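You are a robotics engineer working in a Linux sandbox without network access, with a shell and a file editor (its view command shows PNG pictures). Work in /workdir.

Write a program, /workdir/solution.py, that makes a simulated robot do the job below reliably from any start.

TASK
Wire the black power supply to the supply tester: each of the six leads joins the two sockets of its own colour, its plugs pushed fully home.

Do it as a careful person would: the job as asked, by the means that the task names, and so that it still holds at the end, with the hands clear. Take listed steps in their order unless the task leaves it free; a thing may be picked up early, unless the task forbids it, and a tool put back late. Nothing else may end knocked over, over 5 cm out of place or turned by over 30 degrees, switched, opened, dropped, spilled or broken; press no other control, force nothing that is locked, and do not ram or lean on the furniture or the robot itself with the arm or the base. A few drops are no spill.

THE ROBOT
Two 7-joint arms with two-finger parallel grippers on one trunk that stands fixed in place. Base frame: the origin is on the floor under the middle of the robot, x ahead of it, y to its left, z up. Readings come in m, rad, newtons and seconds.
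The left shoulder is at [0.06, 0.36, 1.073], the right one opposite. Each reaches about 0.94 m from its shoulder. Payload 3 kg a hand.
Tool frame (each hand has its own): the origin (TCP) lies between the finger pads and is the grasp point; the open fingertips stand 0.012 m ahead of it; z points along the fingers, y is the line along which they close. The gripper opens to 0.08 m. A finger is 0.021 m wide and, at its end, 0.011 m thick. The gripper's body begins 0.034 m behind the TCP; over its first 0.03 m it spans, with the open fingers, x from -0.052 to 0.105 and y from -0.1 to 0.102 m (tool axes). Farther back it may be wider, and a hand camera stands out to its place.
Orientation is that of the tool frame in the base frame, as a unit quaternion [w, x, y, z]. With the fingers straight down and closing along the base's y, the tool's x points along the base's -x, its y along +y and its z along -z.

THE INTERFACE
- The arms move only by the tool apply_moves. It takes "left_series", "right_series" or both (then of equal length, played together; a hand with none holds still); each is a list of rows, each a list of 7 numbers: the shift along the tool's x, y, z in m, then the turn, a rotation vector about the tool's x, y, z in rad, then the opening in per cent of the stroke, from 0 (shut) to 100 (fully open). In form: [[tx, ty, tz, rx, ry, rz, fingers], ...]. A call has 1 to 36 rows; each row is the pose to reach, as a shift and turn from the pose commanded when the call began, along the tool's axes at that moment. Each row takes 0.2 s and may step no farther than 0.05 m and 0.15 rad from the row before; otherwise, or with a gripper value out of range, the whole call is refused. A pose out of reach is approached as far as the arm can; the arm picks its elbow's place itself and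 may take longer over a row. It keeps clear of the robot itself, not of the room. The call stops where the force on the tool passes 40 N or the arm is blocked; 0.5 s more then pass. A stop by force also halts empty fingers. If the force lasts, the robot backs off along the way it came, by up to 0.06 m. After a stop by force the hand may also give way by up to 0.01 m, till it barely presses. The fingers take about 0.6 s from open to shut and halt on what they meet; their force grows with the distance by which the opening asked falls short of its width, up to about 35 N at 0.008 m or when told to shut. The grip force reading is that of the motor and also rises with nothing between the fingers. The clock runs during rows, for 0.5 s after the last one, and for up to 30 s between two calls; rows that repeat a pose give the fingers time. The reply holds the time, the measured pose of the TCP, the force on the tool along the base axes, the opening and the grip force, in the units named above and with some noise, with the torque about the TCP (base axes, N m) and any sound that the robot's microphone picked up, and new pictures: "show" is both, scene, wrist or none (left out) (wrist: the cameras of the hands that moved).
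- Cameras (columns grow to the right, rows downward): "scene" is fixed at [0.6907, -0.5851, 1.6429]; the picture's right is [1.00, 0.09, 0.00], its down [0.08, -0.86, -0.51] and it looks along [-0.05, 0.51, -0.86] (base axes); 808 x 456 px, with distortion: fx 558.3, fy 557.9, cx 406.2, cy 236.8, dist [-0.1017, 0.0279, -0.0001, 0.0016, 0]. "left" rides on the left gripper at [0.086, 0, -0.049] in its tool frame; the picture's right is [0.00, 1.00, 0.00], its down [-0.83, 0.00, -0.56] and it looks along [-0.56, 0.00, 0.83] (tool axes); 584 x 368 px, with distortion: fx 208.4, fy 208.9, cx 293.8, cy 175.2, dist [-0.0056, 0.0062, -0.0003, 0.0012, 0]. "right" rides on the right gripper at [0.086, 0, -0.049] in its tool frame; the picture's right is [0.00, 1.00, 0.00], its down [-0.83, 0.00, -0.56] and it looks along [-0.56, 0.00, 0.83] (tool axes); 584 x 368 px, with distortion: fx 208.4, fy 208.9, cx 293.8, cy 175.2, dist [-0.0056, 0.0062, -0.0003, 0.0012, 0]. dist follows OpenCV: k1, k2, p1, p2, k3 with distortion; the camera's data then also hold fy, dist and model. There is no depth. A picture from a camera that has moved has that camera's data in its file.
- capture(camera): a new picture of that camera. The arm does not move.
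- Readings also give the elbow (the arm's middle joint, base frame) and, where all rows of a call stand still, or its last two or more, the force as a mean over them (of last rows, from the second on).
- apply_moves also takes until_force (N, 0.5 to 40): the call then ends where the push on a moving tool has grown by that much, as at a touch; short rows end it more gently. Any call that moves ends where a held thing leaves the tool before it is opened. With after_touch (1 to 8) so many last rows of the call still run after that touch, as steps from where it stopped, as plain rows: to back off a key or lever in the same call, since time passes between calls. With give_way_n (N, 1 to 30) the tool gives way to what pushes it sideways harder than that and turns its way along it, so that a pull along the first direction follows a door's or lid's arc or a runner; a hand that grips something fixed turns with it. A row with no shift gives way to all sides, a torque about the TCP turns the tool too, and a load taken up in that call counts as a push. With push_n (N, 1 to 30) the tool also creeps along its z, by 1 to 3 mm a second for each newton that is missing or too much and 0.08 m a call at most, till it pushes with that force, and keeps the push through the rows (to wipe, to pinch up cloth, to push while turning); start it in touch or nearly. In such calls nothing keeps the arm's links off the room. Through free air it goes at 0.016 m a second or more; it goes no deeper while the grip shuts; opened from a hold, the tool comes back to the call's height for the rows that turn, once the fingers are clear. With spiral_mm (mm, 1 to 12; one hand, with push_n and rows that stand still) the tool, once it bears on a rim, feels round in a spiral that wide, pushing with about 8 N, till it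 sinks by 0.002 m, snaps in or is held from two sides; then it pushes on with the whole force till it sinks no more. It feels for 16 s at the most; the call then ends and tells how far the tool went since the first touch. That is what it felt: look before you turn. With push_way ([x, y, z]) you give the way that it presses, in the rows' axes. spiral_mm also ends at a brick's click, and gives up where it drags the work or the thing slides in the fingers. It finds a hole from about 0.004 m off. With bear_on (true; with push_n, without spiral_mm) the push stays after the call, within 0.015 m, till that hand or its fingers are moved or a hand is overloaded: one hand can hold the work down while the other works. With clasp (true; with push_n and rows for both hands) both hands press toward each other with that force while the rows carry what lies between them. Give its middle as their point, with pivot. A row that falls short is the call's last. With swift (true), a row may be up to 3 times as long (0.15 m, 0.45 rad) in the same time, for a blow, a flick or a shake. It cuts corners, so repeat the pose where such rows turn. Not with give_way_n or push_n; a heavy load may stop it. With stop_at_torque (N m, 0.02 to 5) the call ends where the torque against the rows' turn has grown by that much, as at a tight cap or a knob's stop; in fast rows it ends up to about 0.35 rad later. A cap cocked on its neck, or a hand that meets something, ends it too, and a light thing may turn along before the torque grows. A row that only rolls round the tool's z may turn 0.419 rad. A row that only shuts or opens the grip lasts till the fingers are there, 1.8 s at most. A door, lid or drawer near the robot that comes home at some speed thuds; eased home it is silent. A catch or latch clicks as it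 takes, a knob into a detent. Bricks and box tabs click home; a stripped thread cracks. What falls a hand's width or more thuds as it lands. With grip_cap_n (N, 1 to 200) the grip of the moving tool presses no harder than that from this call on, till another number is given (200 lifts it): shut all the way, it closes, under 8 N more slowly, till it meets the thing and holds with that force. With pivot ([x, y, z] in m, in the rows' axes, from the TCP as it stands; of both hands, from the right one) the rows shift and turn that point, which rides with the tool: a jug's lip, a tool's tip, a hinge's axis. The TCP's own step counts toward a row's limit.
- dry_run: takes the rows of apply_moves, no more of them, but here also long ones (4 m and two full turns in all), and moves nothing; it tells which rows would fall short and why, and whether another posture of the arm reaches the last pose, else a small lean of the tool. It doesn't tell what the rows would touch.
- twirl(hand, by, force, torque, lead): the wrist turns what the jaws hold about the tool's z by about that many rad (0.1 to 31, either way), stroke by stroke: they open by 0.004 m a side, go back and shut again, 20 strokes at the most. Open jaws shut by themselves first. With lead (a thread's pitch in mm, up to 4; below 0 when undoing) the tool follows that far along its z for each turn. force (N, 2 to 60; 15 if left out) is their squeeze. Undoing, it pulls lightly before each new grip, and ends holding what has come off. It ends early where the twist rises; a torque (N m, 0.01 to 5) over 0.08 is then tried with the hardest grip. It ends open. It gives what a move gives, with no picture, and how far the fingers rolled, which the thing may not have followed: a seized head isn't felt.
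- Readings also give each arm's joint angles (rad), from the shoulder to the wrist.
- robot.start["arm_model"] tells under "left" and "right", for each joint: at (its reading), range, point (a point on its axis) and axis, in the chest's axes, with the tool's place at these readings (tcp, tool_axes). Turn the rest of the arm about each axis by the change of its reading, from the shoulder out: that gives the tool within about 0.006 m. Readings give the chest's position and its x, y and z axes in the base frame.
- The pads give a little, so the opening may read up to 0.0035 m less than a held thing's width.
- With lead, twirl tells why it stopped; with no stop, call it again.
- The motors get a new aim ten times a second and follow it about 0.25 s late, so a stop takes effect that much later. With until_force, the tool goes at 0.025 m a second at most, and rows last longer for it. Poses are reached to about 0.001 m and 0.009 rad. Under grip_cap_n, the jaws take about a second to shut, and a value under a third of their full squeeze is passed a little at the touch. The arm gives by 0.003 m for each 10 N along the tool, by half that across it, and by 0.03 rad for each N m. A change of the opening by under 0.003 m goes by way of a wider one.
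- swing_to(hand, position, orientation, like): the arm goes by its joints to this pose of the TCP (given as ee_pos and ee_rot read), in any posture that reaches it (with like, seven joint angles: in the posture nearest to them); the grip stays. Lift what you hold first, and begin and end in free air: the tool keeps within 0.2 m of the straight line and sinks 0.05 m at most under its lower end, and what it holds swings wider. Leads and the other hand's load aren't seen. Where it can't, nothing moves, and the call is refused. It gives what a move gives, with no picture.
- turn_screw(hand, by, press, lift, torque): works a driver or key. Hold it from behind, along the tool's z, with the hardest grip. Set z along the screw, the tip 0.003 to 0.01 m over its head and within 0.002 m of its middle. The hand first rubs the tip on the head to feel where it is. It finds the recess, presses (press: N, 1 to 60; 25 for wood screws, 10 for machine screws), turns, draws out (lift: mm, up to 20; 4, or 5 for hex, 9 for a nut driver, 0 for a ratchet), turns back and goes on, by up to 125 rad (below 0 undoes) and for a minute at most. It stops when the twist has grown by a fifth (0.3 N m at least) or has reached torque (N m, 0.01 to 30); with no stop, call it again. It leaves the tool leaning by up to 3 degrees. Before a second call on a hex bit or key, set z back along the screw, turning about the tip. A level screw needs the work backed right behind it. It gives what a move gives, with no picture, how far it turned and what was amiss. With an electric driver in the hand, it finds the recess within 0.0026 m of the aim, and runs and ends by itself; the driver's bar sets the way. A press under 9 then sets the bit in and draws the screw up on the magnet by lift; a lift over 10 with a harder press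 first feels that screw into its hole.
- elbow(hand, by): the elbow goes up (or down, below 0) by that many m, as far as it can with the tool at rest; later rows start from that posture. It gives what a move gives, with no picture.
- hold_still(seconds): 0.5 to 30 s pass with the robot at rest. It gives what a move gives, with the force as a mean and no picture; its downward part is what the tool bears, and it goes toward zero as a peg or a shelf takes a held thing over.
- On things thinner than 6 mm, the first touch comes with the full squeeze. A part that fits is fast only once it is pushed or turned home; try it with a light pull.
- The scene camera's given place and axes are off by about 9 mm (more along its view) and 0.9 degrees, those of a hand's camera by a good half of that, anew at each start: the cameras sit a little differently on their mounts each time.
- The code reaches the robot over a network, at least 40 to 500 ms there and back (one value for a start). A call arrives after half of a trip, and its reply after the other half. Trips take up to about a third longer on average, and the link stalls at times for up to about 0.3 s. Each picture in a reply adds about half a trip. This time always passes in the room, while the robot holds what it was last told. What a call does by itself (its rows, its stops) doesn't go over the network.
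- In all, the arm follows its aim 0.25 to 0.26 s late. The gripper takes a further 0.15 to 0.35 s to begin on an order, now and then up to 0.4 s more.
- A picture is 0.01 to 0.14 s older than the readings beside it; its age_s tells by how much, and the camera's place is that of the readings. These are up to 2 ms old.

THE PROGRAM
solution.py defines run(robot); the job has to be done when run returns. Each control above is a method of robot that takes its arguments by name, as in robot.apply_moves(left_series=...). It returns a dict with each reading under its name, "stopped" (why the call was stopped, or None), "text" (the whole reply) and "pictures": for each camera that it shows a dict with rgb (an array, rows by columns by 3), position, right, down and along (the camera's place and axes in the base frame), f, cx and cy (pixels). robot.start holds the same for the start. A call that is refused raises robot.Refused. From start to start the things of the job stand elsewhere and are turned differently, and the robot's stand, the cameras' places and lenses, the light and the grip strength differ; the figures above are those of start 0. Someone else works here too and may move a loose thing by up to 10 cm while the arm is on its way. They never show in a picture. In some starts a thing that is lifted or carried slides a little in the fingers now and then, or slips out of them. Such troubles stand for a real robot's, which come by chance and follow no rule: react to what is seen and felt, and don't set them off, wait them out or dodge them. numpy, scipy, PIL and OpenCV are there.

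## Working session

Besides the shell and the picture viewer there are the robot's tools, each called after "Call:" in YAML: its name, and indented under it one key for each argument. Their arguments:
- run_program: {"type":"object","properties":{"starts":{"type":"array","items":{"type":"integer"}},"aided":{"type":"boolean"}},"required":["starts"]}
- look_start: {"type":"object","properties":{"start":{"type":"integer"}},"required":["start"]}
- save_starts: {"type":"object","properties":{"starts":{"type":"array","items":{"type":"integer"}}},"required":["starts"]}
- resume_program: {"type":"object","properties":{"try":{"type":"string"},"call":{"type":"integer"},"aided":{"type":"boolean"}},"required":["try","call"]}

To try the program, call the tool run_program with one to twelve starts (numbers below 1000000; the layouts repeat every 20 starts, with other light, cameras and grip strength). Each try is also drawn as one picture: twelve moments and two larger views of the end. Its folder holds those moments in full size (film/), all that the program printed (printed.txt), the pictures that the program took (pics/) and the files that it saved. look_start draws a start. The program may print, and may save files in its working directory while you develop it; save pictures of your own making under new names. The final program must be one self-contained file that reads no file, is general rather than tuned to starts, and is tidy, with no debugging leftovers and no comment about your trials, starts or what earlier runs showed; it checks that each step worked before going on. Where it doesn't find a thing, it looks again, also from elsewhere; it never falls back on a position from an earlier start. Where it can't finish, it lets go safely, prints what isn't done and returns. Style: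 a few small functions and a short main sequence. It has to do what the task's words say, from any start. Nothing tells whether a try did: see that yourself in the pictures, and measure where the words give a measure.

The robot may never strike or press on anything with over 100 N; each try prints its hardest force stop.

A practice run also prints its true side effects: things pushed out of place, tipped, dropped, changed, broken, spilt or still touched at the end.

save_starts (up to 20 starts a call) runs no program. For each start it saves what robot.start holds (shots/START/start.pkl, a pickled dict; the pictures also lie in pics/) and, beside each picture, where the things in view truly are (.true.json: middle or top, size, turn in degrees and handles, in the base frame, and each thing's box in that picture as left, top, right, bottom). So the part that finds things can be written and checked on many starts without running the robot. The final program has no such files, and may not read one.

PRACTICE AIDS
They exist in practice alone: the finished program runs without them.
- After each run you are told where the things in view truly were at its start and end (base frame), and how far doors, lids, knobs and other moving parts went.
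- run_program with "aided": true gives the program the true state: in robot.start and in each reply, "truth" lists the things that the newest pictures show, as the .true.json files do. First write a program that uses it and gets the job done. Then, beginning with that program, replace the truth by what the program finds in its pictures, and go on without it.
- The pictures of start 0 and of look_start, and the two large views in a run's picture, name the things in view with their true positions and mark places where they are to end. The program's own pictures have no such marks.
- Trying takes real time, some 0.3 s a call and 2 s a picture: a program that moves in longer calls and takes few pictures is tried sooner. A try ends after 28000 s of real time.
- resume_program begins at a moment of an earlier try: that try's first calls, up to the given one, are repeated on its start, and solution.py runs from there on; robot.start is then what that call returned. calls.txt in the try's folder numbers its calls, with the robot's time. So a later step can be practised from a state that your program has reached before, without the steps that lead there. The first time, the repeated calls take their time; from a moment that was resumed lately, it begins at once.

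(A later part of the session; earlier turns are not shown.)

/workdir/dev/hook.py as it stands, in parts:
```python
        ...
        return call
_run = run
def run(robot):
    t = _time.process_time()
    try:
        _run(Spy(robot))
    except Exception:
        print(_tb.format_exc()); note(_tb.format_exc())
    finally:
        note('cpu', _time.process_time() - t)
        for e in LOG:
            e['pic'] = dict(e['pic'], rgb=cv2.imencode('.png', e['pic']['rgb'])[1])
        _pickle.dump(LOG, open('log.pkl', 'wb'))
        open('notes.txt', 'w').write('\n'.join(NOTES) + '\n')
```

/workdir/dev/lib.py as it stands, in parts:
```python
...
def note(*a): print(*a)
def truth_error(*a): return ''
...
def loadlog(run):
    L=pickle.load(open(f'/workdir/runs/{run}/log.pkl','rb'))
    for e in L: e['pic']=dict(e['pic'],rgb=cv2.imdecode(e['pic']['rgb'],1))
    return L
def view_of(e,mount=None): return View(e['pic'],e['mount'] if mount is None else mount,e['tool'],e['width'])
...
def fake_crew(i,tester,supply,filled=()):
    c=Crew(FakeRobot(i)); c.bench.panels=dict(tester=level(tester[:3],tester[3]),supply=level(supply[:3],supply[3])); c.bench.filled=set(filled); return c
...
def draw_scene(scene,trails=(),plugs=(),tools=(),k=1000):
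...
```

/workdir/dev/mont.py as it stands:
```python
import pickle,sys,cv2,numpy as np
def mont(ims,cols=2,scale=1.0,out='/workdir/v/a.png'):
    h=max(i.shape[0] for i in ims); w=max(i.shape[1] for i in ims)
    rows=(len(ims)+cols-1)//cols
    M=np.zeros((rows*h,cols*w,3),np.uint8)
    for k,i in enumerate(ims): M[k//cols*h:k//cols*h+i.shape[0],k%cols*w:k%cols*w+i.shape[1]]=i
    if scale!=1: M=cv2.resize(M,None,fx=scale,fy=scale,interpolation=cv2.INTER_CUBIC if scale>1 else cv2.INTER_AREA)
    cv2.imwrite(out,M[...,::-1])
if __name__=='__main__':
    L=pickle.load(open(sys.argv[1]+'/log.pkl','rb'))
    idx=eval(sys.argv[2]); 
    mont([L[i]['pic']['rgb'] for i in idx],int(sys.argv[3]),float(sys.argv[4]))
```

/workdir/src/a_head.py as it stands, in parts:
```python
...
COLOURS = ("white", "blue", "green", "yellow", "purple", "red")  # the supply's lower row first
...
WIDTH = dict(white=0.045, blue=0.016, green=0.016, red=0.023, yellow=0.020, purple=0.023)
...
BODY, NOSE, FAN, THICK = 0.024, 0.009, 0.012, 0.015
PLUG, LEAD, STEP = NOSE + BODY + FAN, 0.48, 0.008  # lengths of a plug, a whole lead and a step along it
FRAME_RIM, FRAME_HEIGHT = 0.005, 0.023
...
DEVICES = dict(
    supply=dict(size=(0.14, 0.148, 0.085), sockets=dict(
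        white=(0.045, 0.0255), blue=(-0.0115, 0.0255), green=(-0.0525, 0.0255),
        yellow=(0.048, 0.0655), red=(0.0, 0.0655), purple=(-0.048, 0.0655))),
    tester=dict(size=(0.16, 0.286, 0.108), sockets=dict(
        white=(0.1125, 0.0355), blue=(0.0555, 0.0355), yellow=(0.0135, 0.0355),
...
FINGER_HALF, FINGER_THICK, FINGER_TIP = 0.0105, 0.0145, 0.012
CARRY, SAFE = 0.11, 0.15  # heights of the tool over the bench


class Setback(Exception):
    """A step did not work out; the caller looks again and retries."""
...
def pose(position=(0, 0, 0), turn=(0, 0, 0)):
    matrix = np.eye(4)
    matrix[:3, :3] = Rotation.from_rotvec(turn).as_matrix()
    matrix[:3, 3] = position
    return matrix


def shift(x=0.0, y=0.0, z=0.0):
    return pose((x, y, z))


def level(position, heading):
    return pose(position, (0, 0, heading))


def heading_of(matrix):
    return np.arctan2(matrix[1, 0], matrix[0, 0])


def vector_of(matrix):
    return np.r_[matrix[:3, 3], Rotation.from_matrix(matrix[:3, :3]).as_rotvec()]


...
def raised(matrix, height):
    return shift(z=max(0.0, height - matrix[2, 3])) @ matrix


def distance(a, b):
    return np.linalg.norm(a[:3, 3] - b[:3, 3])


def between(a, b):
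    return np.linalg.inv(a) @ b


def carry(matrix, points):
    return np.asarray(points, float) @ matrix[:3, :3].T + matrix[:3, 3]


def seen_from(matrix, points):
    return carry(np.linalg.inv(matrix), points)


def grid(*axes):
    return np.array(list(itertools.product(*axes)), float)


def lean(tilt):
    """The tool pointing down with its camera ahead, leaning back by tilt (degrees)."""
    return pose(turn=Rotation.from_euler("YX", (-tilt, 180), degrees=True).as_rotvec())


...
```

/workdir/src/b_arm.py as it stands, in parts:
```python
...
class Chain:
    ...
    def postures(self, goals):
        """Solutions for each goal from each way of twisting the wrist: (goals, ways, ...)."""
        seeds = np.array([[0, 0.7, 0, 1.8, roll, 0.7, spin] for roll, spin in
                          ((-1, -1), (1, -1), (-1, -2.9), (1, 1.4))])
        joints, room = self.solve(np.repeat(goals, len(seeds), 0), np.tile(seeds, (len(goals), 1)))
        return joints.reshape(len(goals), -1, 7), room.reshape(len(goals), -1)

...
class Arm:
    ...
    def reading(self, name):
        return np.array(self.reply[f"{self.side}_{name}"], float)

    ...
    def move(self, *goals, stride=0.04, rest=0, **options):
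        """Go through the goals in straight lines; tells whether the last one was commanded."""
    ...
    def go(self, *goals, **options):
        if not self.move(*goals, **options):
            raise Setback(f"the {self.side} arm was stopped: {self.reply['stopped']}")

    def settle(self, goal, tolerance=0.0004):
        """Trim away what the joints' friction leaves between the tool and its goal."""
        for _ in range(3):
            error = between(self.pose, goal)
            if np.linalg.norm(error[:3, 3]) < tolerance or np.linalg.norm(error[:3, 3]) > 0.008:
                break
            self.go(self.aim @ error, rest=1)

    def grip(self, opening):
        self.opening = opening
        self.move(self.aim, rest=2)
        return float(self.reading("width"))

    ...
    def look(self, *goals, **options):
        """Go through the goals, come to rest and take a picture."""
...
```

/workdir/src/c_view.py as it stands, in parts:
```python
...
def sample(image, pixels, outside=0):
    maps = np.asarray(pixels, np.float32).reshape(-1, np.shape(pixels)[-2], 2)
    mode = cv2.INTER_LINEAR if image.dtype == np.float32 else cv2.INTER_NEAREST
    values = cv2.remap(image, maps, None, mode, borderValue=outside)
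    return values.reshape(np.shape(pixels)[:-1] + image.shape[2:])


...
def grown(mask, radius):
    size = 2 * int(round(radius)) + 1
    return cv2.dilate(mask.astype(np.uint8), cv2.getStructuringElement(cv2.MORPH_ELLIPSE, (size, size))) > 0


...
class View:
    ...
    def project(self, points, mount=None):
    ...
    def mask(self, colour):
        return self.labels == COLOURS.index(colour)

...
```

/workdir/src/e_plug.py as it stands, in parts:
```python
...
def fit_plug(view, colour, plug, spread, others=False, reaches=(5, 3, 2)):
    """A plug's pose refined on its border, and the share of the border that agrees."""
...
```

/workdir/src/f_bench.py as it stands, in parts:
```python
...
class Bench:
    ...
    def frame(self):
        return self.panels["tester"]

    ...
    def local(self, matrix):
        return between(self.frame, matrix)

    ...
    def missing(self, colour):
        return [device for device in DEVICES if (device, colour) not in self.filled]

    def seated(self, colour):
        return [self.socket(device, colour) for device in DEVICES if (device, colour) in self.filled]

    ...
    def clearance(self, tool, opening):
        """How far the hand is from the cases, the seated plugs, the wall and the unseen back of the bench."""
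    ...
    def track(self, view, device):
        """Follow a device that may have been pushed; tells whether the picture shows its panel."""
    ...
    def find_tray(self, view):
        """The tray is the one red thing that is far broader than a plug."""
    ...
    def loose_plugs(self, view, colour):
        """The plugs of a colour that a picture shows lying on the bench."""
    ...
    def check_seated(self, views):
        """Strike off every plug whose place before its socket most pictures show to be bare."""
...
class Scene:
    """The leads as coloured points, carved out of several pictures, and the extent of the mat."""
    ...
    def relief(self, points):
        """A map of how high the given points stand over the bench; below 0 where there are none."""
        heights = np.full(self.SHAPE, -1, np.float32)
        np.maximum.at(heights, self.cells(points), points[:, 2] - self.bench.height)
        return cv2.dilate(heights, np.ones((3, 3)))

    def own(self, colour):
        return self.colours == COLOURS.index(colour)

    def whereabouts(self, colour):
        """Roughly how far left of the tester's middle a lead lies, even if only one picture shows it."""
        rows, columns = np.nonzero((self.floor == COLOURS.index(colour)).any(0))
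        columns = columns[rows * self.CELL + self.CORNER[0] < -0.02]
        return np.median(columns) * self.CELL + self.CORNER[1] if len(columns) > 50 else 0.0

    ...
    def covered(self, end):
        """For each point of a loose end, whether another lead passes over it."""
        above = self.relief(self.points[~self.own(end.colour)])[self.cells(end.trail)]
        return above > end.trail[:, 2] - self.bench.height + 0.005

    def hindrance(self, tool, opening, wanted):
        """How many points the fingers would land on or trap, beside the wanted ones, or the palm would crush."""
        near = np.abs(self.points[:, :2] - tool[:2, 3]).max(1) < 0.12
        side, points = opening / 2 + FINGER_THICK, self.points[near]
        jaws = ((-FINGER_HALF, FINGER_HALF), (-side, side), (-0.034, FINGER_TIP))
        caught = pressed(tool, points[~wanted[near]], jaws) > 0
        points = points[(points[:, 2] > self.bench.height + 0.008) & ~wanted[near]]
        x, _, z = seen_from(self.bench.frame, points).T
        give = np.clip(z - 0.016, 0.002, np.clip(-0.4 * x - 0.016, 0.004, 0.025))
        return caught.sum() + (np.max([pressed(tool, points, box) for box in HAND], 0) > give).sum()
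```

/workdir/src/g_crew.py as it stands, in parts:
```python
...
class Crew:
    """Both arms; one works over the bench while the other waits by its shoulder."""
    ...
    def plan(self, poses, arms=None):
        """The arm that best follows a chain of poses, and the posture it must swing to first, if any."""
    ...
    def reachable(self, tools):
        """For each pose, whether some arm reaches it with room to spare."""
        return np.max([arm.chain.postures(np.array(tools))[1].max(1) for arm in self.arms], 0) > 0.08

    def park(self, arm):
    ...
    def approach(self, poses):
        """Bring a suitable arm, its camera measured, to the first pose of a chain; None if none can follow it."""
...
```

```bash
cd /workdir; sed -i 's/NOSE + BODY + FAN, 0.48, 0.008/NOSE + BODY + FAN, 0.495, 0.008/' src/a_head.py
cat > src/h_grasp.py <<'EOF'
# ---------------------------------------------------------------- grasps

def grip_on(tilt):
    """The tool in the frame of the plug that it holds."""
    return shift(-0.0165, 0, 0.008) @ lean(tilt)


def sighting_pose(bench, socket):
    """Where the camera sees both a socket and the plug in the hand."""
    return raised(socket @ shift(-0.12) @ lean(32), bench.height + CARRY)


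def carry_route(bench, end, plug, tilt):
    """The poses that the tool goes through from above a plug to its socket."""
    tool, socket = plug @ grip_on(tilt), bench.socket(end.device, end.colour)
    above = raised(tool, bench.height + CARRY)
    return [above, tool, above, sighting_pose(bench, socket), socket @ grip_on(tilt)]


def plug_grips(scene, end):
    """The tilts, each with its widest useful opening, at which the hand can take a plug where it lies."""
    if end.plug is None or scene.covered(end)[:9].any():
        note("  no grip", end.plug is None)
        return []
    width, grips = WIDTH[end.colour], []
    x, y, _ = seen_from(end.plug, scene.points).T
    wanted = scene.own(end.colour) & (np.abs(y) < width / 2 + 0.0045) & (-0.07 < x) & (x < NOSE + 0.005)
    for tilt in (30, 35, 40):
        tool = end.plug @ grip_on(tilt)
        openings = [opening for opening in width + np.array([0.014, 0.01, 0.006])
                    if scene.bench.clearance(tool, opening) > 0.002 and scene.hindrance(tool, opening, wanted) < 8]
        note("  grips", tilt, scene.bench.clearance(tool, width + 0.006), [int(scene.hindrance(tool, width + o, wanted)) for o in (0.014, 0.01, 0.006)])
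        grips += [(tilt, opening) for opening in openings[:1]]
    return grips


def stretch(trail, k):
    """A level pose on a cable's k-th point, heading toward its plug."""
    way = trail[max(k - 8, 1)] - trail[k]
    return level(trail[k], np.arctan2(way[1], way[0]))


def pinch_on(bench, spot, tilt):
    """The tool with a spot of cable between its fingertips, as deep as the bench allows."""
    tool = spot @ lean(tilt) @ shift(0.0002 * tilt, 0, -0.004)
    lowest = carry(tool, (-FINGER_HALF, 0, FINGER_TIP))[2]
    return shift(z=max(0.0, bench.height - 0.0015 - lowest)) @ tool


def cable_holds(scene, end, tried):
    """Ways to pinch the cable behind a plug, as (index, tool, opening), the most promising first."""
    bench, trail, options = scene.bench, end.trail, []
    cover = np.cumsum(scene.covered(end))
    for k in range(7, min(len(trail) - 2, 36)):
        way = trail[k - 2] - trail[k + 2]
        if np.linalg.norm(way[:2]) < 2.5 * STEP:
            continue
        spot = level(trail[k], np.arctan2(way[1], way[0]))
        again = sum(distance(spot, other) < 0.015 for other in tried)
        for flip, turn, tilt in itertools.product((0, 180), (0, -25, 25), (24, 12, 0)):
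            tool = pinch_on(bench, spot @ level((0, 0, 0), np.radians(flip + turn)), tilt)
            askew = abs(heading_of(bench.local(tool)))
            if askew < 2.0:
                cost = k * STEP + 0.004 * cover[k] + 0.0006 * abs(turn) + 0.0005 * abs(tilt - 16) + 0.01 * askew
                options.append((cost + 0.1 * again, k, tool))
    tree = cKDTree(scene.points)
    for _, k, tool in sorted(options, key=lambda option: option[0]):
        wanted = np.zeros(len(scene.points), bool)
        wanted[np.concatenate(tree.query_ball_point(trail[k - 3:k + 5], 0.0075)).astype(int)] = True
        wanted &= scene.own(end.colour)
        if bench.clearance(tool, 0.024) > 0.003 and scene.hindrance(tool, 0.014, wanted) < 8:
            yield k, tool, next(size for size in (0.024, 0.018, 0.014) if scene.hindrance(tool, size, wanted) < 8)


def resting_places(scene, end, tried):
    """Free places on the mat for a plug, the nearest and most convenient first."""
    bench, half = scene.bench, WIDTH[end.colour] / 2
    moving = scene.own(end.colour) & (cKDTree(end.trail[:24]).query(scene.points)[0] < half + 0.005)
    taken = scene.relief(scene.points[~moving]) >= 0
    x, y, turn = grid(np.arange(-0.24, -0.06, 0.012), np.arange(-0.3, 0.34, 0.012), np.radians(np.arange(-80, 81, 20))).T
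    places = bench.frame @ np.array([level(*place) for place in zip(np.c_[x, y, 0 * x + THICK / 2], turn)])

    def cells(along, across):
        patch = grid(np.linspace(*along, 15), np.linspace(-across, across, 15), (0,), (1,))
        return scene.cells((patch @ places.transpose(0, 2, 1))[..., :3])

    near, wide = cells((-0.05, 0.012), half + 0.022), cells((-0.075, 0.035), half + 0.045)
    away = np.linalg.norm(places[:, :3, 3] - end.trail[1], axis=1)
    twist = np.abs((turn - heading_of(bench.local(stretch(end.trail, 9))) + np.pi) % (2 * np.pi) - np.pi)
    cost = 3 * taken[near].mean(1) + taken[wide].mean(1) + 0.6 * away + 0.02 * twist + 0.03 * turn ** 2
    for other in tried:
        cost += 0.05 * (np.linalg.norm(places[:, :3, 3] - other[:3, 3], axis=1) < 0.03)
    usable = (away > 0.02) & (scene.inland[near].min(1) > 0)
    for socket in bench.seated(end.colour):
        usable &= np.linalg.norm(places[:, :3, 3] - carry(socket, (-0.06, 0, 0)), axis=1) < LEAD - 0.14
    order = [k for k in np.argsort(cost) if usable[k]][:400]
    note("  places", cost[order[:1]], taken[near].mean(1)[order[:1]])
    return [place for place in places[order] if bench.clearance(place @ grip_on(30), 2 * half + 0.014) > 0.012]


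def haul_route(scene, end, k, tool, place):
    """Poses that draw a plug out from under other leads by its cable, lift it and lay it out at a place."""
    bench, spot, span = scene.bench, stretch(end.trail, k), k * STEP
    caught = np.nonzero((scene.covered(end) | (seen_from(bench.frame, end.trail)[:, 0] > -0.015))[:k])[0]
    pull = (caught.max() + 2) * STEP if len(caught) else 0.0
    last = place @ shift(NOSE - span) @ between(spot, tool)
    last = shift(z=bench.height + 0.003 - carry(last, (-FINGER_HALF, 0, FINGER_TIP))[2]) @ last
    drawn = pose(-pull * spot[:3, 0] + (0, 0, 0.01)) @ tool
    over = pose(0.7 * max(0.0, span - 0.08) * place[:3, 0]) @ last
    route = [drawn] + [raised(point, bench.height + 0.06 + 0.7 * span) for point in (drawn, over)] + [last]
    for socket in bench.seated(end.colour):
        anchor, tether = carry(socket, (-0.06, 0, 0)), LEAD - span - 0.085
        if np.linalg.norm(last[:3, 3] - anchor) > tether:
            return None
        for point in route:
            offset = point[:3, 3] - anchor
            point[:3, 3] = anchor + offset * min(1.0, tether / np.linalg.norm(offset))
    clear = all(bench.clearance(point, 0.016) > 0.004 for point in route)
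    return route if clear and scene.hindrance(shift(z=0.012) @ last, 0.014, scene.own(end.colour)) < 30 else None


EOF
cat > src/i_steps.py <<'EOF'
# ---------------------------------------------------------------- steps

def survey(crew, middle):
    """Look at the bench from all round a spot on it, and bring what is known up to date."""
    bench = crew.bench
    for y, size in sorted(grid(np.arange(-0.1, 0.21, 0.05), (1, 0.7)), key=lambda tour: abs(tour[0] - middle) - 0.2 * tour[1]):
        poses = [bench.frame @ shift(x, y + size * side, 0.2) @ lean(30) for x, side in TOUR]
        arm = crew.approach(poses)
        if arm:
            break
    else:
        raise Setback("no arm can look over the bench")
    views = [arm.look(goal) for goal in poses]
    note("SURVEY", middle, y, size, arm.side)
    for view in views[2:4]:
        bench.find_tray(view)
    for device in DEVICES:
        bench.track(views[2], device)
    bench.check_seated(views)
    return Scene(bench, views)


def pinch(arm, tool, opening):
    """Lower the fingers to a grasp and shut them; returns the width."""
    arm.opening = opening
    over = shift(z=0.022) @ tool
    arm.go(raised(over, arm.aim[2, 3]), rest=1)
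    arm.go(over, until_force=5)
    arm.settle(over)
    arm.move(shift(z=-0.022) @ arm.aim, stride=0.003, until_force=6)
    note("pinch", opening, vector_of(between(tool, arm.pose))[:3], arm.pose[2, 3], arm.reading("ft_force"))
    if arm.pose[2, 3] > tool[2, 3] + 0.0035:
        raise Setback("the fingers came down on something")
    return arm.grip(0)


def release(arm, margin, *way_out):
    arm.grip(float(arm.reading("width")) + 2 * margin)
    arm.move(*way_out)
    arm.opening = 0.08


def lay_down(arm, bench, tool):
    """Lower what the fingers hold to a pose of the tool, as far as it goes freely, and let go."""
    if not arm.move(tool, until_force=4):
        arm.move(shift(z=tool[2, 3] - arm.aim[2, 3]) @ arm.aim, until_force=4)
    release(arm, 0.005, raised(arm.aim, bench.height + SAFE))


def haul_plans(crew, scene, end, tried):
    """Holds on a cable, each with a route to a place from which its plug can be carried to the socket."""
    bench, places = crew.bench, resting_places(scene, end, tried)
    places = list(itertools.compress(places, crew.reachable([place @ grip_on(30) for place in places])))
    used = collections.Counter()
    for k, tool, opening in cable_holds(scene, end, tried):
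        used[k // 2] += 1
        if used[k // 2] > 2 or not crew.reachable([tool])[0]:
            continue
        routes = ((place, haul_route(scene, end, k, tool, place)) for place in places[:150])
        for place, route in itertools.islice((pair for pair in routes if pair[1]), 0, 12, 5):
            if crew.plan(carry_route(bench, end, place, 30)):
                yield k, tool, opening, place, route


def haul(crew, scene, end, tried):
    """Move a plug that cannot be picked up where it lies, by its cable; tells whether there was a way."""
    bench = crew.bench
    for k, tool, opening, place, route in itertools.islice(haul_plans(crew, scene, end, tried), 20):
        arm = crew.approach([raised(tool, bench.height + CARRY), tool] + route)
        if arm:
            break
    else:
        return False
    note("HAUL", end.colour, end.device, k, vector_of(bench.local(tool @ lean(0))), "to", vector_of(bench.local(place))[[0, 1, 5]], "pull", distance(tool, route[0]))
    tried += [pose(end.trail[k]), place]
    view = arm.look()
    if sample(np.uint8(grown(view.mask(end.colour), 4)), view.project(end.trail[k - 1:k + 2])).sum() < 2:
        raise Setback(f"the {end.colour} cable is no longer where it was")
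    width = pinch(arm, tool, opening)
    note("  width", width)
    if not 0.001 < width < 0.0075:
        release(arm, 0.005, raised(arm.aim, bench.height + SAFE))
        raise Setback(f"the fingers missed the {end.colour} cable")
    free = arm.move(*route[:-1], until_force=4)
    note("  hauled", free, arm.reading("ft_force"), arm.reading("width"))
    lay_down(arm, bench, route[-1] if free else tool)
    return True


def pick(crew, scene, end):
    """Take hold of a plug, if it lies free; returns the arm and the plug's pose in its hand."""
    bench, colour = crew.bench, end.colour
    for tilt, opening in plug_grips(scene, end):
        arm = crew.approach(carry_route(bench, end, end.plug, tilt))
        if arm:
            break
    else:
        return None
    note("PICK", colour, end.device, vector_of(bench.local(end.plug))[[0, 1, 5]], tilt, opening)
    plug = min(bench.loose_plugs(arm.look(), colour), key=lambda other: distance(other, end.plug), default=None)
    if plug is None or distance(plug, end.plug) > 0.007 or abs(heading_of(between(end.plug, plug))) > 0.25:
        raise Setback(f"the {colour} plug is not where it was")
    width = pinch(arm, plug @ grip_on(tilt), opening)
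    note("  width", width, WIDTH[colour])
    if not -0.003 < width - WIDTH[colour] < 0.0005:
        release(arm, 0.003, raised(arm.aim, bench.height + SAFE))
        raise Setback(f"the fingers closed to {width:.4f} m on the {colour} plug")
    held = between(arm.pose, plug)
    return arm, shift(held[0, 3], 0, held[2, 3]) @ np.linalg.inv(lean(tilt))


def check_hold(view, colour, held):
    """The plug's pose in the hand; a picture overrules the grasp where the plug has clearly slid."""
    if abs(view.width - WIDTH[colour]) > 0.004:
        raise Setback(f"the {colour} plug slipped out of the fingers")
    plug, share = fit_plug(view, colour, view.tool @ held, (0.003, 0.001, 0.003, 0.01, 0.08, 0.02), reaches=(12, 6, 3, 2))
    change = vector_of(between(view.tool @ held, plug))
    note("hold", share, (change[:3] * 1000).round(1), np.degrees(change[3:]).round(1), truth_error(colour, view.tool @ held))
    return held


def push_home(arm, socket, held, search, force):
    """Set the plug before its socket, feel for the opening and push; tells whether it latched."""
    ready = socket @ shift(-NOSE - 0.004) @ np.linalg.inv(held)
    over = pose(-0.004 * socket[:3, 0]) @ ready
    arm.go(raised(over, arm.aim[2, 3]), over, until_force=6)
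    arm.go(ready)
    arm.settle(ready)
    note("ready", vector_of(between(socket, arm.pose @ held)), arm.reading("ft_force"))
    way = (socket[:3, 0] @ arm.aim[:3, :3]).tolist()
    arm.move(arm.aim, rest=3, push_n=force, push_way=way, spiral_mm=search)
    latched = "snap" in str(arm.reply.get("heard"))
    note("pushed", latched, vector_of(between(socket, arm.pose @ held)), arm.reading("ft_force"))
    return latched


def plug_in(arm, bench, end, held):
    """Carry a held plug to its socket, push it home and let go."""
    colour, device = end.colour, end.device
    for search, force in ((4, 14), (6, 22)):
        sighting = sighting_pose(bench, bench.socket(device, colour))
        view = arm.look(raised(arm.aim, bench.height + CARRY), sighting, until_force=5)
        note("sight", arm.reading("ft_force"), arm.reading("width"))
        held = check_hold(view, colour, held)
        if not bench.track(view, device):
            raise Setback(f"the {device}'s sockets cannot be made out")
        socket = bench.socket(device, colour)
        if push_home(arm, socket, held, search, force):
            bench.panels[device] = bench.panels[device] @ shift(between(socket, arm.pose @ held)[0, 3])
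            bench.filled.add((device, colour))
            return release(arm, 0.003, raised(pose(-0.008 * socket[:3, 0]) @ arm.aim, bench.height + SAFE))
        arm.go(pose(-0.02 * socket[:3, 0]) @ arm.aim, until_force=12)
    raise Setback(f"the {colour} plug does not latch in the {device}")


def put_back(arm, bench, end, held):
    """Return a plug to where it was picked up."""
    if arm.reading("width") < WIDTH[end.colour] - 0.004:
        return release(arm, 0.005, raised(arm.aim, bench.height + SAFE))
    tool = shift(z=0.001) @ end.plug @ np.linalg.inv(held)
    arm.move(*(raised(point, bench.height + CARRY) for point in (arm.aim, tool)), until_force=6)
    lay_down(arm, bench, tool)


def advance(crew, scene, colour, tried):
    """Plug in one end of a lead, or else bring one to where it can be picked up."""
    bench = crew.bench

    def spread(end):
        gain = seen_from(bench.frame, [bench.socket(end.device, colour)[:3, 3], end.trail[0]])[:, 1] @ (1, -1)
        return gain if end.device == "supply" else -gain

    ends = sorted(scene.ends(colour), key=spread, reverse=True)
    note("ENDS", colour, [(end.device, end.plug is not None, seen_from(bench.frame, end.trail[0]).round(3).tolist(), "".join(".#"[int(c)] for c in scene.covered(end)[:36])) for end in ends])
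    for end in ends:
        if end.plug is None or any(distance(end.plug, other) < 0.003 for other in tried):
            continue
        try:
            grasp = None
            grasp = pick(crew, scene, end)
            if grasp:
                return plug_in(grasp[0], bench, end, grasp[1])
        except Setback:
            tried.append(end.plug)
            if grasp:
                put_back(grasp[0], bench, end, grasp[1])
            raise
    if not any(haul(crew, scene, end, tried) for end in ends):
        raise Setback(f"the {colour} lead offers no hold")


def next_lead(bench, attempts):
    return next((colour for colour in COLOURS if bench.missing(colour) and attempts[colour] < 12), None)


def wire(crew):
    """Look, act and look again until every plug is home or has had its share of attempts."""
    bench, attempts, tried = crew.bench, collections.Counter(), collections.defaultdict(list)
    middle, setbacks = 0.15, 0
    while True:
        try:
            scene = survey(crew, middle + 0.08 * np.sin(2 * setbacks))
            colour = next_lead(bench, attempts)
            if colour is None:
                return
            attempts[colour] += 1
            middle = scene.whereabouts(colour)
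            advance(crew, scene, colour, tried[colour])
            middle, setbacks = scene.whereabouts(next_lead(bench, attempts) or colour), 0
        except Setback as setback:
            note("SETBACK", setback)
            print(f"Trying again: {setback}.")
            setbacks += 1
            crew.withdraw()
            if setbacks > 15:
                return


def run(robot):
    crew = Crew(robot)
    wire(crew)
    note("DONE", len(crew.bench.filled), [(colour, crew.bench.missing(colour)) for colour in COLOURS if crew.bench.missing(colour)])
EOF
python3 - <<'EOF'
p='/workdir/src/g_crew.py'; s=open(p).read()
s=s.replace('''        return np.max([arm.chain.postures(np.array(tools))[1].max(1) for arm in self.arms], 0) > 0.08
''','''        if not tools:
            return []
        return np.max([arm.chain.postures(np.array(tools))[1].max(1) for arm in self.arms], 0) > 0.08

    def withdraw(self):
        """Lift the working hand clear of the leads."""
        if self.active:
            self.active.move(raised(self.active.aim, self.bench.height + SAFE))
            self.active.opening = 0.08
''')
open(p,'w').write(s)
p='/workdir/src/a_head.py'; s=open(p).read()
s=s.replace("CARRY, SAFE = 0.11, 0.15  # heights of the tool over the bench\n","CARRY, SAFE = 0.11, 0.15  # heights of the tool over the bench\nTOUR = ((-0.12, 0.06), (-0.19, 0.14), (-0.27, 0.03), (-0.22, -0.13), (-0.14, -0.08))  # viewpoints (x, y)\n")
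open(p,'w').write(s)
EOF
cat > dev/t18.py <<'EOF'
from lib import *
L=loadlog('008_start5')
P=pickle.load(open('/workdir/runs/008_start5/panels.pkl','rb'))
crew=fake_crew(5,vector_of(P['tester'])[[0,1,2,5]],vector_of(P['supply'])[[0,1,2,5]])
bench=crew.bench
bench.filled={(d,c) for d in DEVICES for c in ('white','yellow')}-{('tester','yellow')}
idx=eval(sys.argv[1])
if idx[0]>10: bench.filled.add(('tester','red'))
views=[view_of(L[i]) for i in idx]
for v in views: bench.find_tray(v)
import lib
lib.note=lambda *a: None if a[0] in('plug','  solid') else print(*a)
scene=Scene(bench,views); ims=[]
for c in sys.argv[2:]:
    ends=scene.ends(c)
    for e in ends:
        t=time.time()
        print(c,e.device,''.join('.#'[int(x)] for x in scene.covered(e)),plug_grips(scene,e),time.time()-t)
        p=next(haul_plans(crew,scene,e,[]),None); print(' haul',p and (p[0],p[2],[vector_of(bench.local(r@lean(0)))[[0,1,2,5]] for r in [p[1]]+p[4]]),time.time()-t)
        if p: ims.append(draw_scene(scene,[e.trail],[(c,p[3])],[(p[1],p[2]),(p[4][0],0.004),(p[4][-1],0.004)])[80:500,:700])
mont(ims,2,1.0)
EOF
cd dev && python3 t18.py "[0,1,2,3]" red blue purple
```

```text
  grips 30 0.03216758717563917 [770, 575, 381]
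  grips 35 0.03944008325723691 [769, 573, 376]
  grips 40 0.04720847272086143 [770, 574, 378]
red supply ................###............................########.....#. [] 0.721473217010498
  places [0.115] [0.]
 haul (7, 0.024, [array([-0.144,  0.186,  0.012, -0.148]), array([-0.144,  0.186,  0.022, -0.148]), array([-0.144,  0.186,  0.099, -0.148]), array([-0.283,  0.304,  0.099, -0.343]), array([-0.283,  0.304,  0.017, -0.343])]) 5.152734041213989
  no grip True
red tester .#.....########............................###................ [] 0.003867626190185547
  places [0.11] [0.]
 haul (19, 0.024, [array([-0.246,  0.153,  0.014, -0.054]), array([-0.374,  0.159,  0.024, -0.054]), array([-0.374,  0.159,  0.166, -0.054]), array([-0.294, -0.012,  0.166, -0.001]), array([-0.344, -0.012,  0.018, -0.001])]) 7.787156343460083
  grips 30 -0.0010551362713291795 [78, 75, 65]
  grips 35 0.0030901315412072555 [185, 176, 166]
  grips 40 0.006682944621595313 [291, 283, 273]
blue supply .................##..................###......####............ [] 0.3615860939025879
  places [0.139] [0.]
 haul (15, 0.024, [array([-0.083,  0.17 ,  0.057, -1.426]), array([-0.083,  0.17 ,  0.067, -1.426]), array([-0.083,  0.17 ,  0.144, -1.426]), array([-0.318,  0.26 ,  0.144, -2.521]), array([-0.344,  0.25 ,  0.015, -2.521])]) 4.028012752532959
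  grips 30 -0.06305513627132898 [664, 664, 664]
  grips 35 -0.06115645774640979 [1058, 1058, 1058]
  grips 40 -0.05893865813213403 [1495, 1495, 1495]
blue tester ...........#####.....###...................##................. [] 0.1799159049987793
  places [0.097] [0.]
 haul (34, 0.024, [array([-0.143,  0.107,  0.049,  0.613]), array([-0.322,  0.017,  0.059,  0.613]), array([-0.322,  0.017,  0.25 ,  0.613]), array([-0.199, -0.084,  0.25 ,  0.144]), array([-0.333, -0.084,  0.017,  0.144])]) 5.485125541687012
  grips 30 -0.011350533121734382 [1100, 975, 859]
  grips 35 -0.008358906604358493 [1207, 1081, 967]
  grips 40 -0.005331213353419059 [1309, 1186, 1073]
purple supply ..................#.....####.................................. [] 0.21404623985290527
  places [0.073] [0.]
 haul (8, 0.024, [array([-0.092,  0.039,  0.014, -0.683]), array([-0.092,  0.039,  0.024, -0.683]), array([-0.092,  0.039,  0.105, -0.683]), array([-0.124, -0.096,  0.105, -0.003]), array([-0.124, -0.096,  0.018, -0.003])]) 3.3433847427368164
  grips 30 0.007773906164261345 [717, 619, 479]
  grips 35 0.009346471568619352 [737, 642, 504]
  grips 40 0.011084689732147057 [847, 753, 612]
purple tester ...................................###.....##................. [] 0.49799609184265137
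  places [0.053] [0.]
 haul (7, 0.014, [array([-0.112,  0.011,  0.015, -0.565]), array([-0.112,  0.011,  0.025, -0.565]), array([-0.112,  0.011,  0.099, -0.565]), array([-0.117, -0.084,  0.099,  0.095]), array([-0.117, -0.084,  0.017,  0.095])]) 3.590456962585449
```

View /workdir/v/a.png

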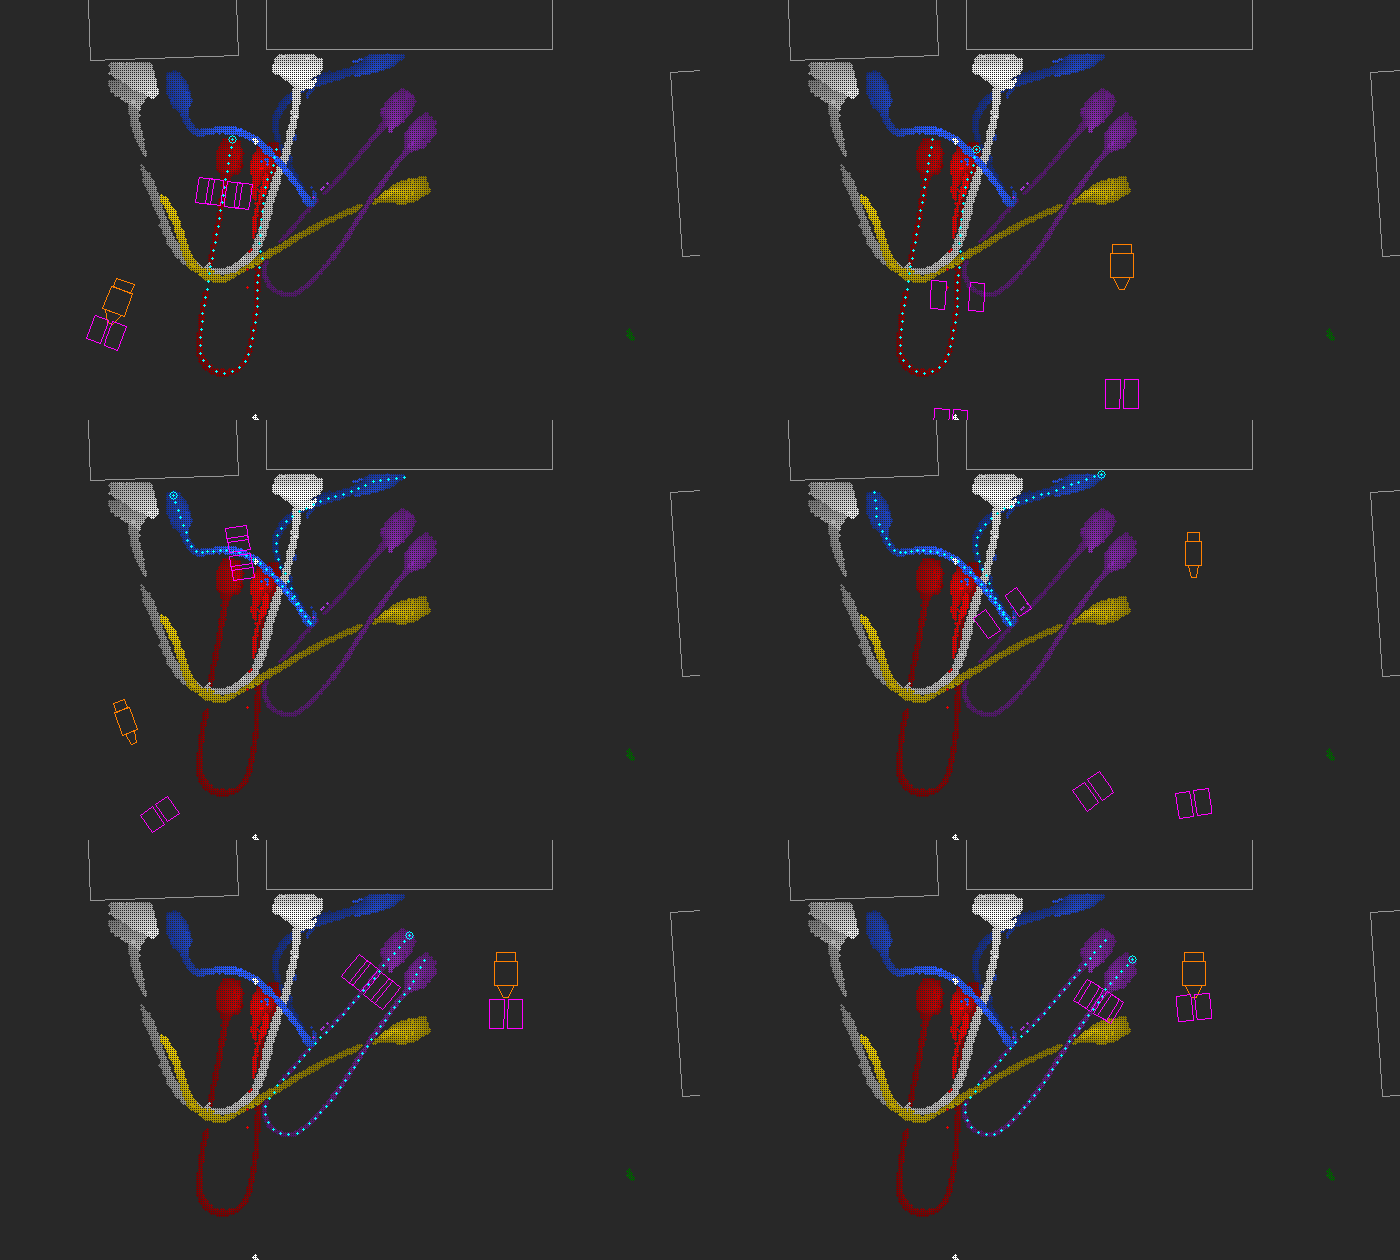

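```bash
cd /workdir; python3 - <<'EOF'
p='src/h_grasp.py'; s=open(p).read()
a=s.index("def resting_places"); 
s=s[:a]+'''def resting_places(scene, end, k, tried):
    """Free places on the mat to lay out a plug that hangs by its cable's k-th point, the best first."""
    bench, half = scene.bench, WIDTH[end.colour] / 2
    moving = scene.own(end.colour) & (cKDTree(end.trail[:k + 10]).query(scene.points)[0] < half + 0.005)
    room = cv2.distanceTransform(np.uint8(scene.relief(scene.points[~moving]) < 0), cv2.DIST_L2, 3) * scene.CELL - half
    x, y, turn = grid(np.arange(-0.24, -0.06, 0.012), np.arange(-0.3, 0.34, 0.012), np.radians(np.arange(-80, 81, 20))).T
    spots = carry(bench.frame, np.c_[x, y, 0 * x + THICK / 2])
    ways = np.c_[np.cos(turn), np.sin(turn), 0 * x] @ bench.frame[:3, :3].T
    margin = np.minimum(*(room[scene.cells(spots - back * ways)] for back in (0.005, 0.028)))
    hands, tail = spots + (NOSE - k * STEP) * ways, end.trail[min(k + 14, len(end.trail) - 1)]
    away, slack = np.linalg.norm(spots - end.trail[1], axis=1), np.linalg.norm(hands - tail, axis=1)
    cost = 6 * np.maximum(0, 0.026 - margin) + 1.5 * np.maximum(0, 0.05 - margin) + 0.5 * away + 0.025 * turn ** 2
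    cost += np.maximum(0, np.linalg.norm(end.trail[k] - tail) - slack) + 0.06 * (1 - ((hands - tail) * ways).sum(1) / slack)
    for other in tried:
        cost += 0.05 * (np.linalg.norm(spots - other[:3, 3], axis=1) < 0.03)
    usable = (away > 0.02) & (scene.inland[scene.cells(spots)] > half + 0.025) & (scene.inland[scene.cells(hands)] > 0.01)
    for anchor, tether in tethers(bench, end, k):
        usable &= np.linalg.norm(hands - anchor, axis=1) < tether - 0.01
    order = np.flatnonzero(usable)[np.argsort(cost[usable])][:300]
    note("  places", k, cost[order[:1]], margin[order[:1]])
    places = (level(spots[n], heading_of(bench.frame) + turn[n]) for n in order)
    return (place for place in places if bench.clearance(place @ grip_on(30), 2 * half + 0.014) > 0.012)


def tethers(bench, end, k):
    """Where a lead is held fast, and how far from there its k-th point can safely go."""
    return [(carry(socket, (-0.06, 0, 0)), LEAD - k * STEP - 0.085) for socket in bench.seated(end.colour)]


def haul_route(scene, end, k, tool, place):
    """Poses that draw a plug out from under other leads by its cable, lift it and lay it out at a place."""
    bench, spot, span = scene.bench, stretch(end.trail, k), k * STEP
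    caught = np.flatnonzero((scene.covered(end) | (seen_from(bench.frame, end.trail)[:, 0] > -0.015))[:k])
    pull, droop = (caught.max() + 2) * STEP if len(caught) else 0.0, 0.8 * max(0.0, span - 0.065)
    last = place @ shift(NOSE - span) @ between(spot, tool)
    last = shift(z=bench.height + 0.003 - carry(last, (-FINGER_HALF, 0, FINGER_TIP))[2]) @ last
    drawn, over = pose(-pull * spot[:3, 0] + (0, 0, 0.01)) @ tool, pose(0.8 * droop * place[:3, 0]) @ last
    route = [drawn] + [raised(point, bench.height + 0.075 + droop) for point in (drawn, over)] + [last]
    for (anchor, tether), point in itertools.product(tethers(bench, end, k), route[:-1]):
        offset = point[:3, 3] - anchor
        point[:3, 3] = anchor + offset * min(1.0, tether / np.linalg.norm(offset))
    clear = all(bench.clearance(point, 0.016) > 0.004 for point in route)
    return route if clear and scene.hindrance(shift(z=0.012) @ last, 0.014, scene.own(end.colour)) < 30 else None


'''
open(p,'w').write(s)
p='src/i_steps.py'; s=open(p).read()
a=s.index("def haul_plans"); b=s.index("def haul(")
s=s[:a]+'''def haul_plans(crew, scene, end, tried):
    """Holds on a cable, each with a route to a place from which its plug can be carried to the socket."""
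    used = collections.Counter()
    for k, tool, opening in cable_holds(scene, end, tried):
        if used[k // 2] > 1 or not crew.reachable([tool])[0]:
            continue
        used[k // 2] += 1
        places = list(itertools.islice(resting_places(scene, end, k, tried), 80))
        places = itertools.compress(places, crew.reachable([place @ grip_on(30) for place in places]))
        routes = ((place, haul_route(scene, end, k, tool, place)) for place in places)
        for place, route in itertools.islice((pair for pair in routes if pair[1]), 0, 20, 8):
            if crew.plan(carry_route(crew.bench, end, place, 30)):
                yield k, tool, opening, place, route


'''+s[b:]
open(p,'w').write(s)
p='src/f_bench.py'; s=open(p).read()
s=s.replace('''        side, points = opening / 2 + FINGER_THICK, self.points[near]
        jaws = ((-FINGER_HALF, FINGER_HALF), (-side, side), (-0.034, FINGER_TIP))
''','''        side, points = opening / 2 + 0.0095, self.points[near]
        jaws = ((-0.01, 0.01), (-side, side), (-0.034, FINGER_TIP))
''')
open(p,'w').write(s)
EOF
cd dev && python3 t18.py "[0,1,2,3]" red blue purple | cut -c1-260
```

```text
  grips 30 0.03216758717563917 [286, 117, 16]
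  grips 35 0.03944008325723691 [281, 113, 12]
  grips 40 0.04720847272086143 [281, 113, 12]
red supply ................###............................########.....#. [] 0.4489414691925049
  places 7 [0.138] [0.019]
 haul (7, 0.024, [array([-0.144,  0.186,  0.012, -0.148]), array([-0.144,  0.186,  0.022, -0.148]), array([-0.144,  0.186,  0.075, -0.148]), array([-0.163,  0.2  ,  0.075,  0.353]), array([-0.163,  0.2  ,  0.017,  0.353])]) 1.2883312702178955
  no grip True
red tester .#.....########............................###................ [] 0.012305974960327148
  places 19 [0.124] [0.049]
 haul (19, 0.018, [array([-0.247,  0.153,  0.012, -0.055]), array([-0.375,  0.16 ,  0.022, -0.055]), array([-0.375,  0.16 ,  0.145, -0.055]), array([-0.259,  0.062,  0.145, -1.045]), array([-0.287,  0.111,  0.017, -1.045])]) 4.3270509243011475
  grips 30 -0.0010551362713291795 [62, 57, 53]
  grips 35 0.0030901315412072555 [158, 153, 149]
  grips 40 0.006682944621595313 [270, 265, 256]
blue supply .................##..................###......####............ [] 0.36633872985839844
  places 15 [0.191] [0.019]
 haul (15, 0.024, [array([-0.083,  0.17 ,  0.057, -1.426]), array([-0.083,  0.17 ,  0.067, -1.426]), array([-0.083,  0.17 ,  0.119, -1.426]), array([-0.142,  0.191,  0.119, -2.172]), array([-0.169,  0.169,  0.015, -2.172])]) 1.3543314933776855
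  grips 30 -0.06305513627132898 [664, 664, 664]
  grips 35 -0.06115645774640979 [1058, 1058, 1058]
  grips 40 -0.05893865813213403 [1495, 1495, 1495]
blue tester ...........#####.....###...................##................. [] 0.19892597198486328
  places 34 [0.159] [0.088]
 haul (34, 0.024, [array([-0.143,  0.107,  0.049,  0.613]), array([-0.322,  0.017,  0.059,  0.613]), array([-0.322,  0.017,  0.241,  0.613]), array([-0.183, -0.025,  0.241, -0.551]), array([-0.284,  0.06 ,  0.017, -0.551])]) 3.3153247833251953
  grips 30 -0.011350533121734382 [797, 692, 601]
  grips 35 -0.008358906604358493 [911, 808, 715]
  grips 40 -0.005331213353419059 [1014, 911, 821]
purple supply ..................#.....####.................................. [] 0.2347865104675293
  places 8 [0.079] [0.051]
 haul (8, 0.024, [array([-0.092,  0.039,  0.014, -0.683]), array([-0.092,  0.039,  0.024, -0.683]), array([-0.092,  0.039,  0.075, -0.683]), array([-0.136, -0.062,  0.075, -0.691]), array([-0.136, -0.062,  0.018, -0.691])]) 1.0057263374328613
  grips 30 0.007773906164261345 [419, 282, 170]
  grips 35 0.009346471568619352 [452, 313, 203]
  grips 40 0.011084689732147057 [558, 420, 309]
purple tester ...................................###.....##................. [] 0.32438015937805176
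  places 7 [0.049] [0.05]
 haul (7, 0.024, [array([-0.112,  0.011,  0.015, -0.565]), array([-0.112,  0.011,  0.025, -0.565]), array([-0.112,  0.011,  0.075, -0.565]), array([-0.127, -0.068,  0.075, -0.253]), array([-0.127, -0.068,  0.017, -0.253])]) 0.987250804901123
```

```bash
cd /workdir; sed -i 's/wanted) < 8/wanted) < 20/g' src/h_grasp.py; grep -c "< 20" src/h_grasp.py
python3 - <<'EOF'
p='dev/hook.py'; s=open(p).read()
s=s.replace("_run = run\n",'''SCENES = []
_Scene_init = Scene.__init__
def _sinit(self, bench, views):
    _Scene_init(self, bench, views)
    SCENES.append(dict(views=[v.index for v in views], panels=dict(bench.panels), filled=set(bench.filled), tray=list(bench.tray)))
    note('SCENE', len(SCENES) - 1, len(self.points))
Scene.__init__ = _sinit
_run = run
''').replace("        open('notes.txt'","        _pickle.dump(SCENES, open('scenes.pkl', 'wb'))\n        open('notes.txt'")
open(p,'w').write(s)
EOF
cat >> dev/lib.py <<'EOF'
def load_scene(run,k,L=None):
    L=L or loadlog(run); S=pickle.load(open(f'/workdir/runs/{run}/scenes.pkl','rb'))[k]
    P=S['panels']; crew=fake_crew(int(run.split('start')[1]),vector_of(P['tester'])[[0,1,2,5]],vector_of(P['supply'])[[0,1,2,5]],S['filled'])
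    crew.bench.tray=S['tray']
    return crew,Scene(crew.bench,[view_of(L[i]) for i in S['views']])
EOF
cat > dev/n <<'EOF'
#!/bin/bash
# dev/n run from to
grep -v "\] track\|\] travel\|apply_moves snap\|\] ready\|\] plug \|  solid\|\] sight\|\] pinch\|  places\|\] SURVEY\|  width" /workdir/runs/$1/notes.txt | sed 's/  */ /g' | cut -c1-${4:-150} | sed -n "${2:-1},${3:-200}p"
EOF
dev/mk; python3 -c "import ast;ast.parse(open('solution.py').read())"; python3 -m pyflakes solution.py 2>/dev/null | head
```

```text
3
```

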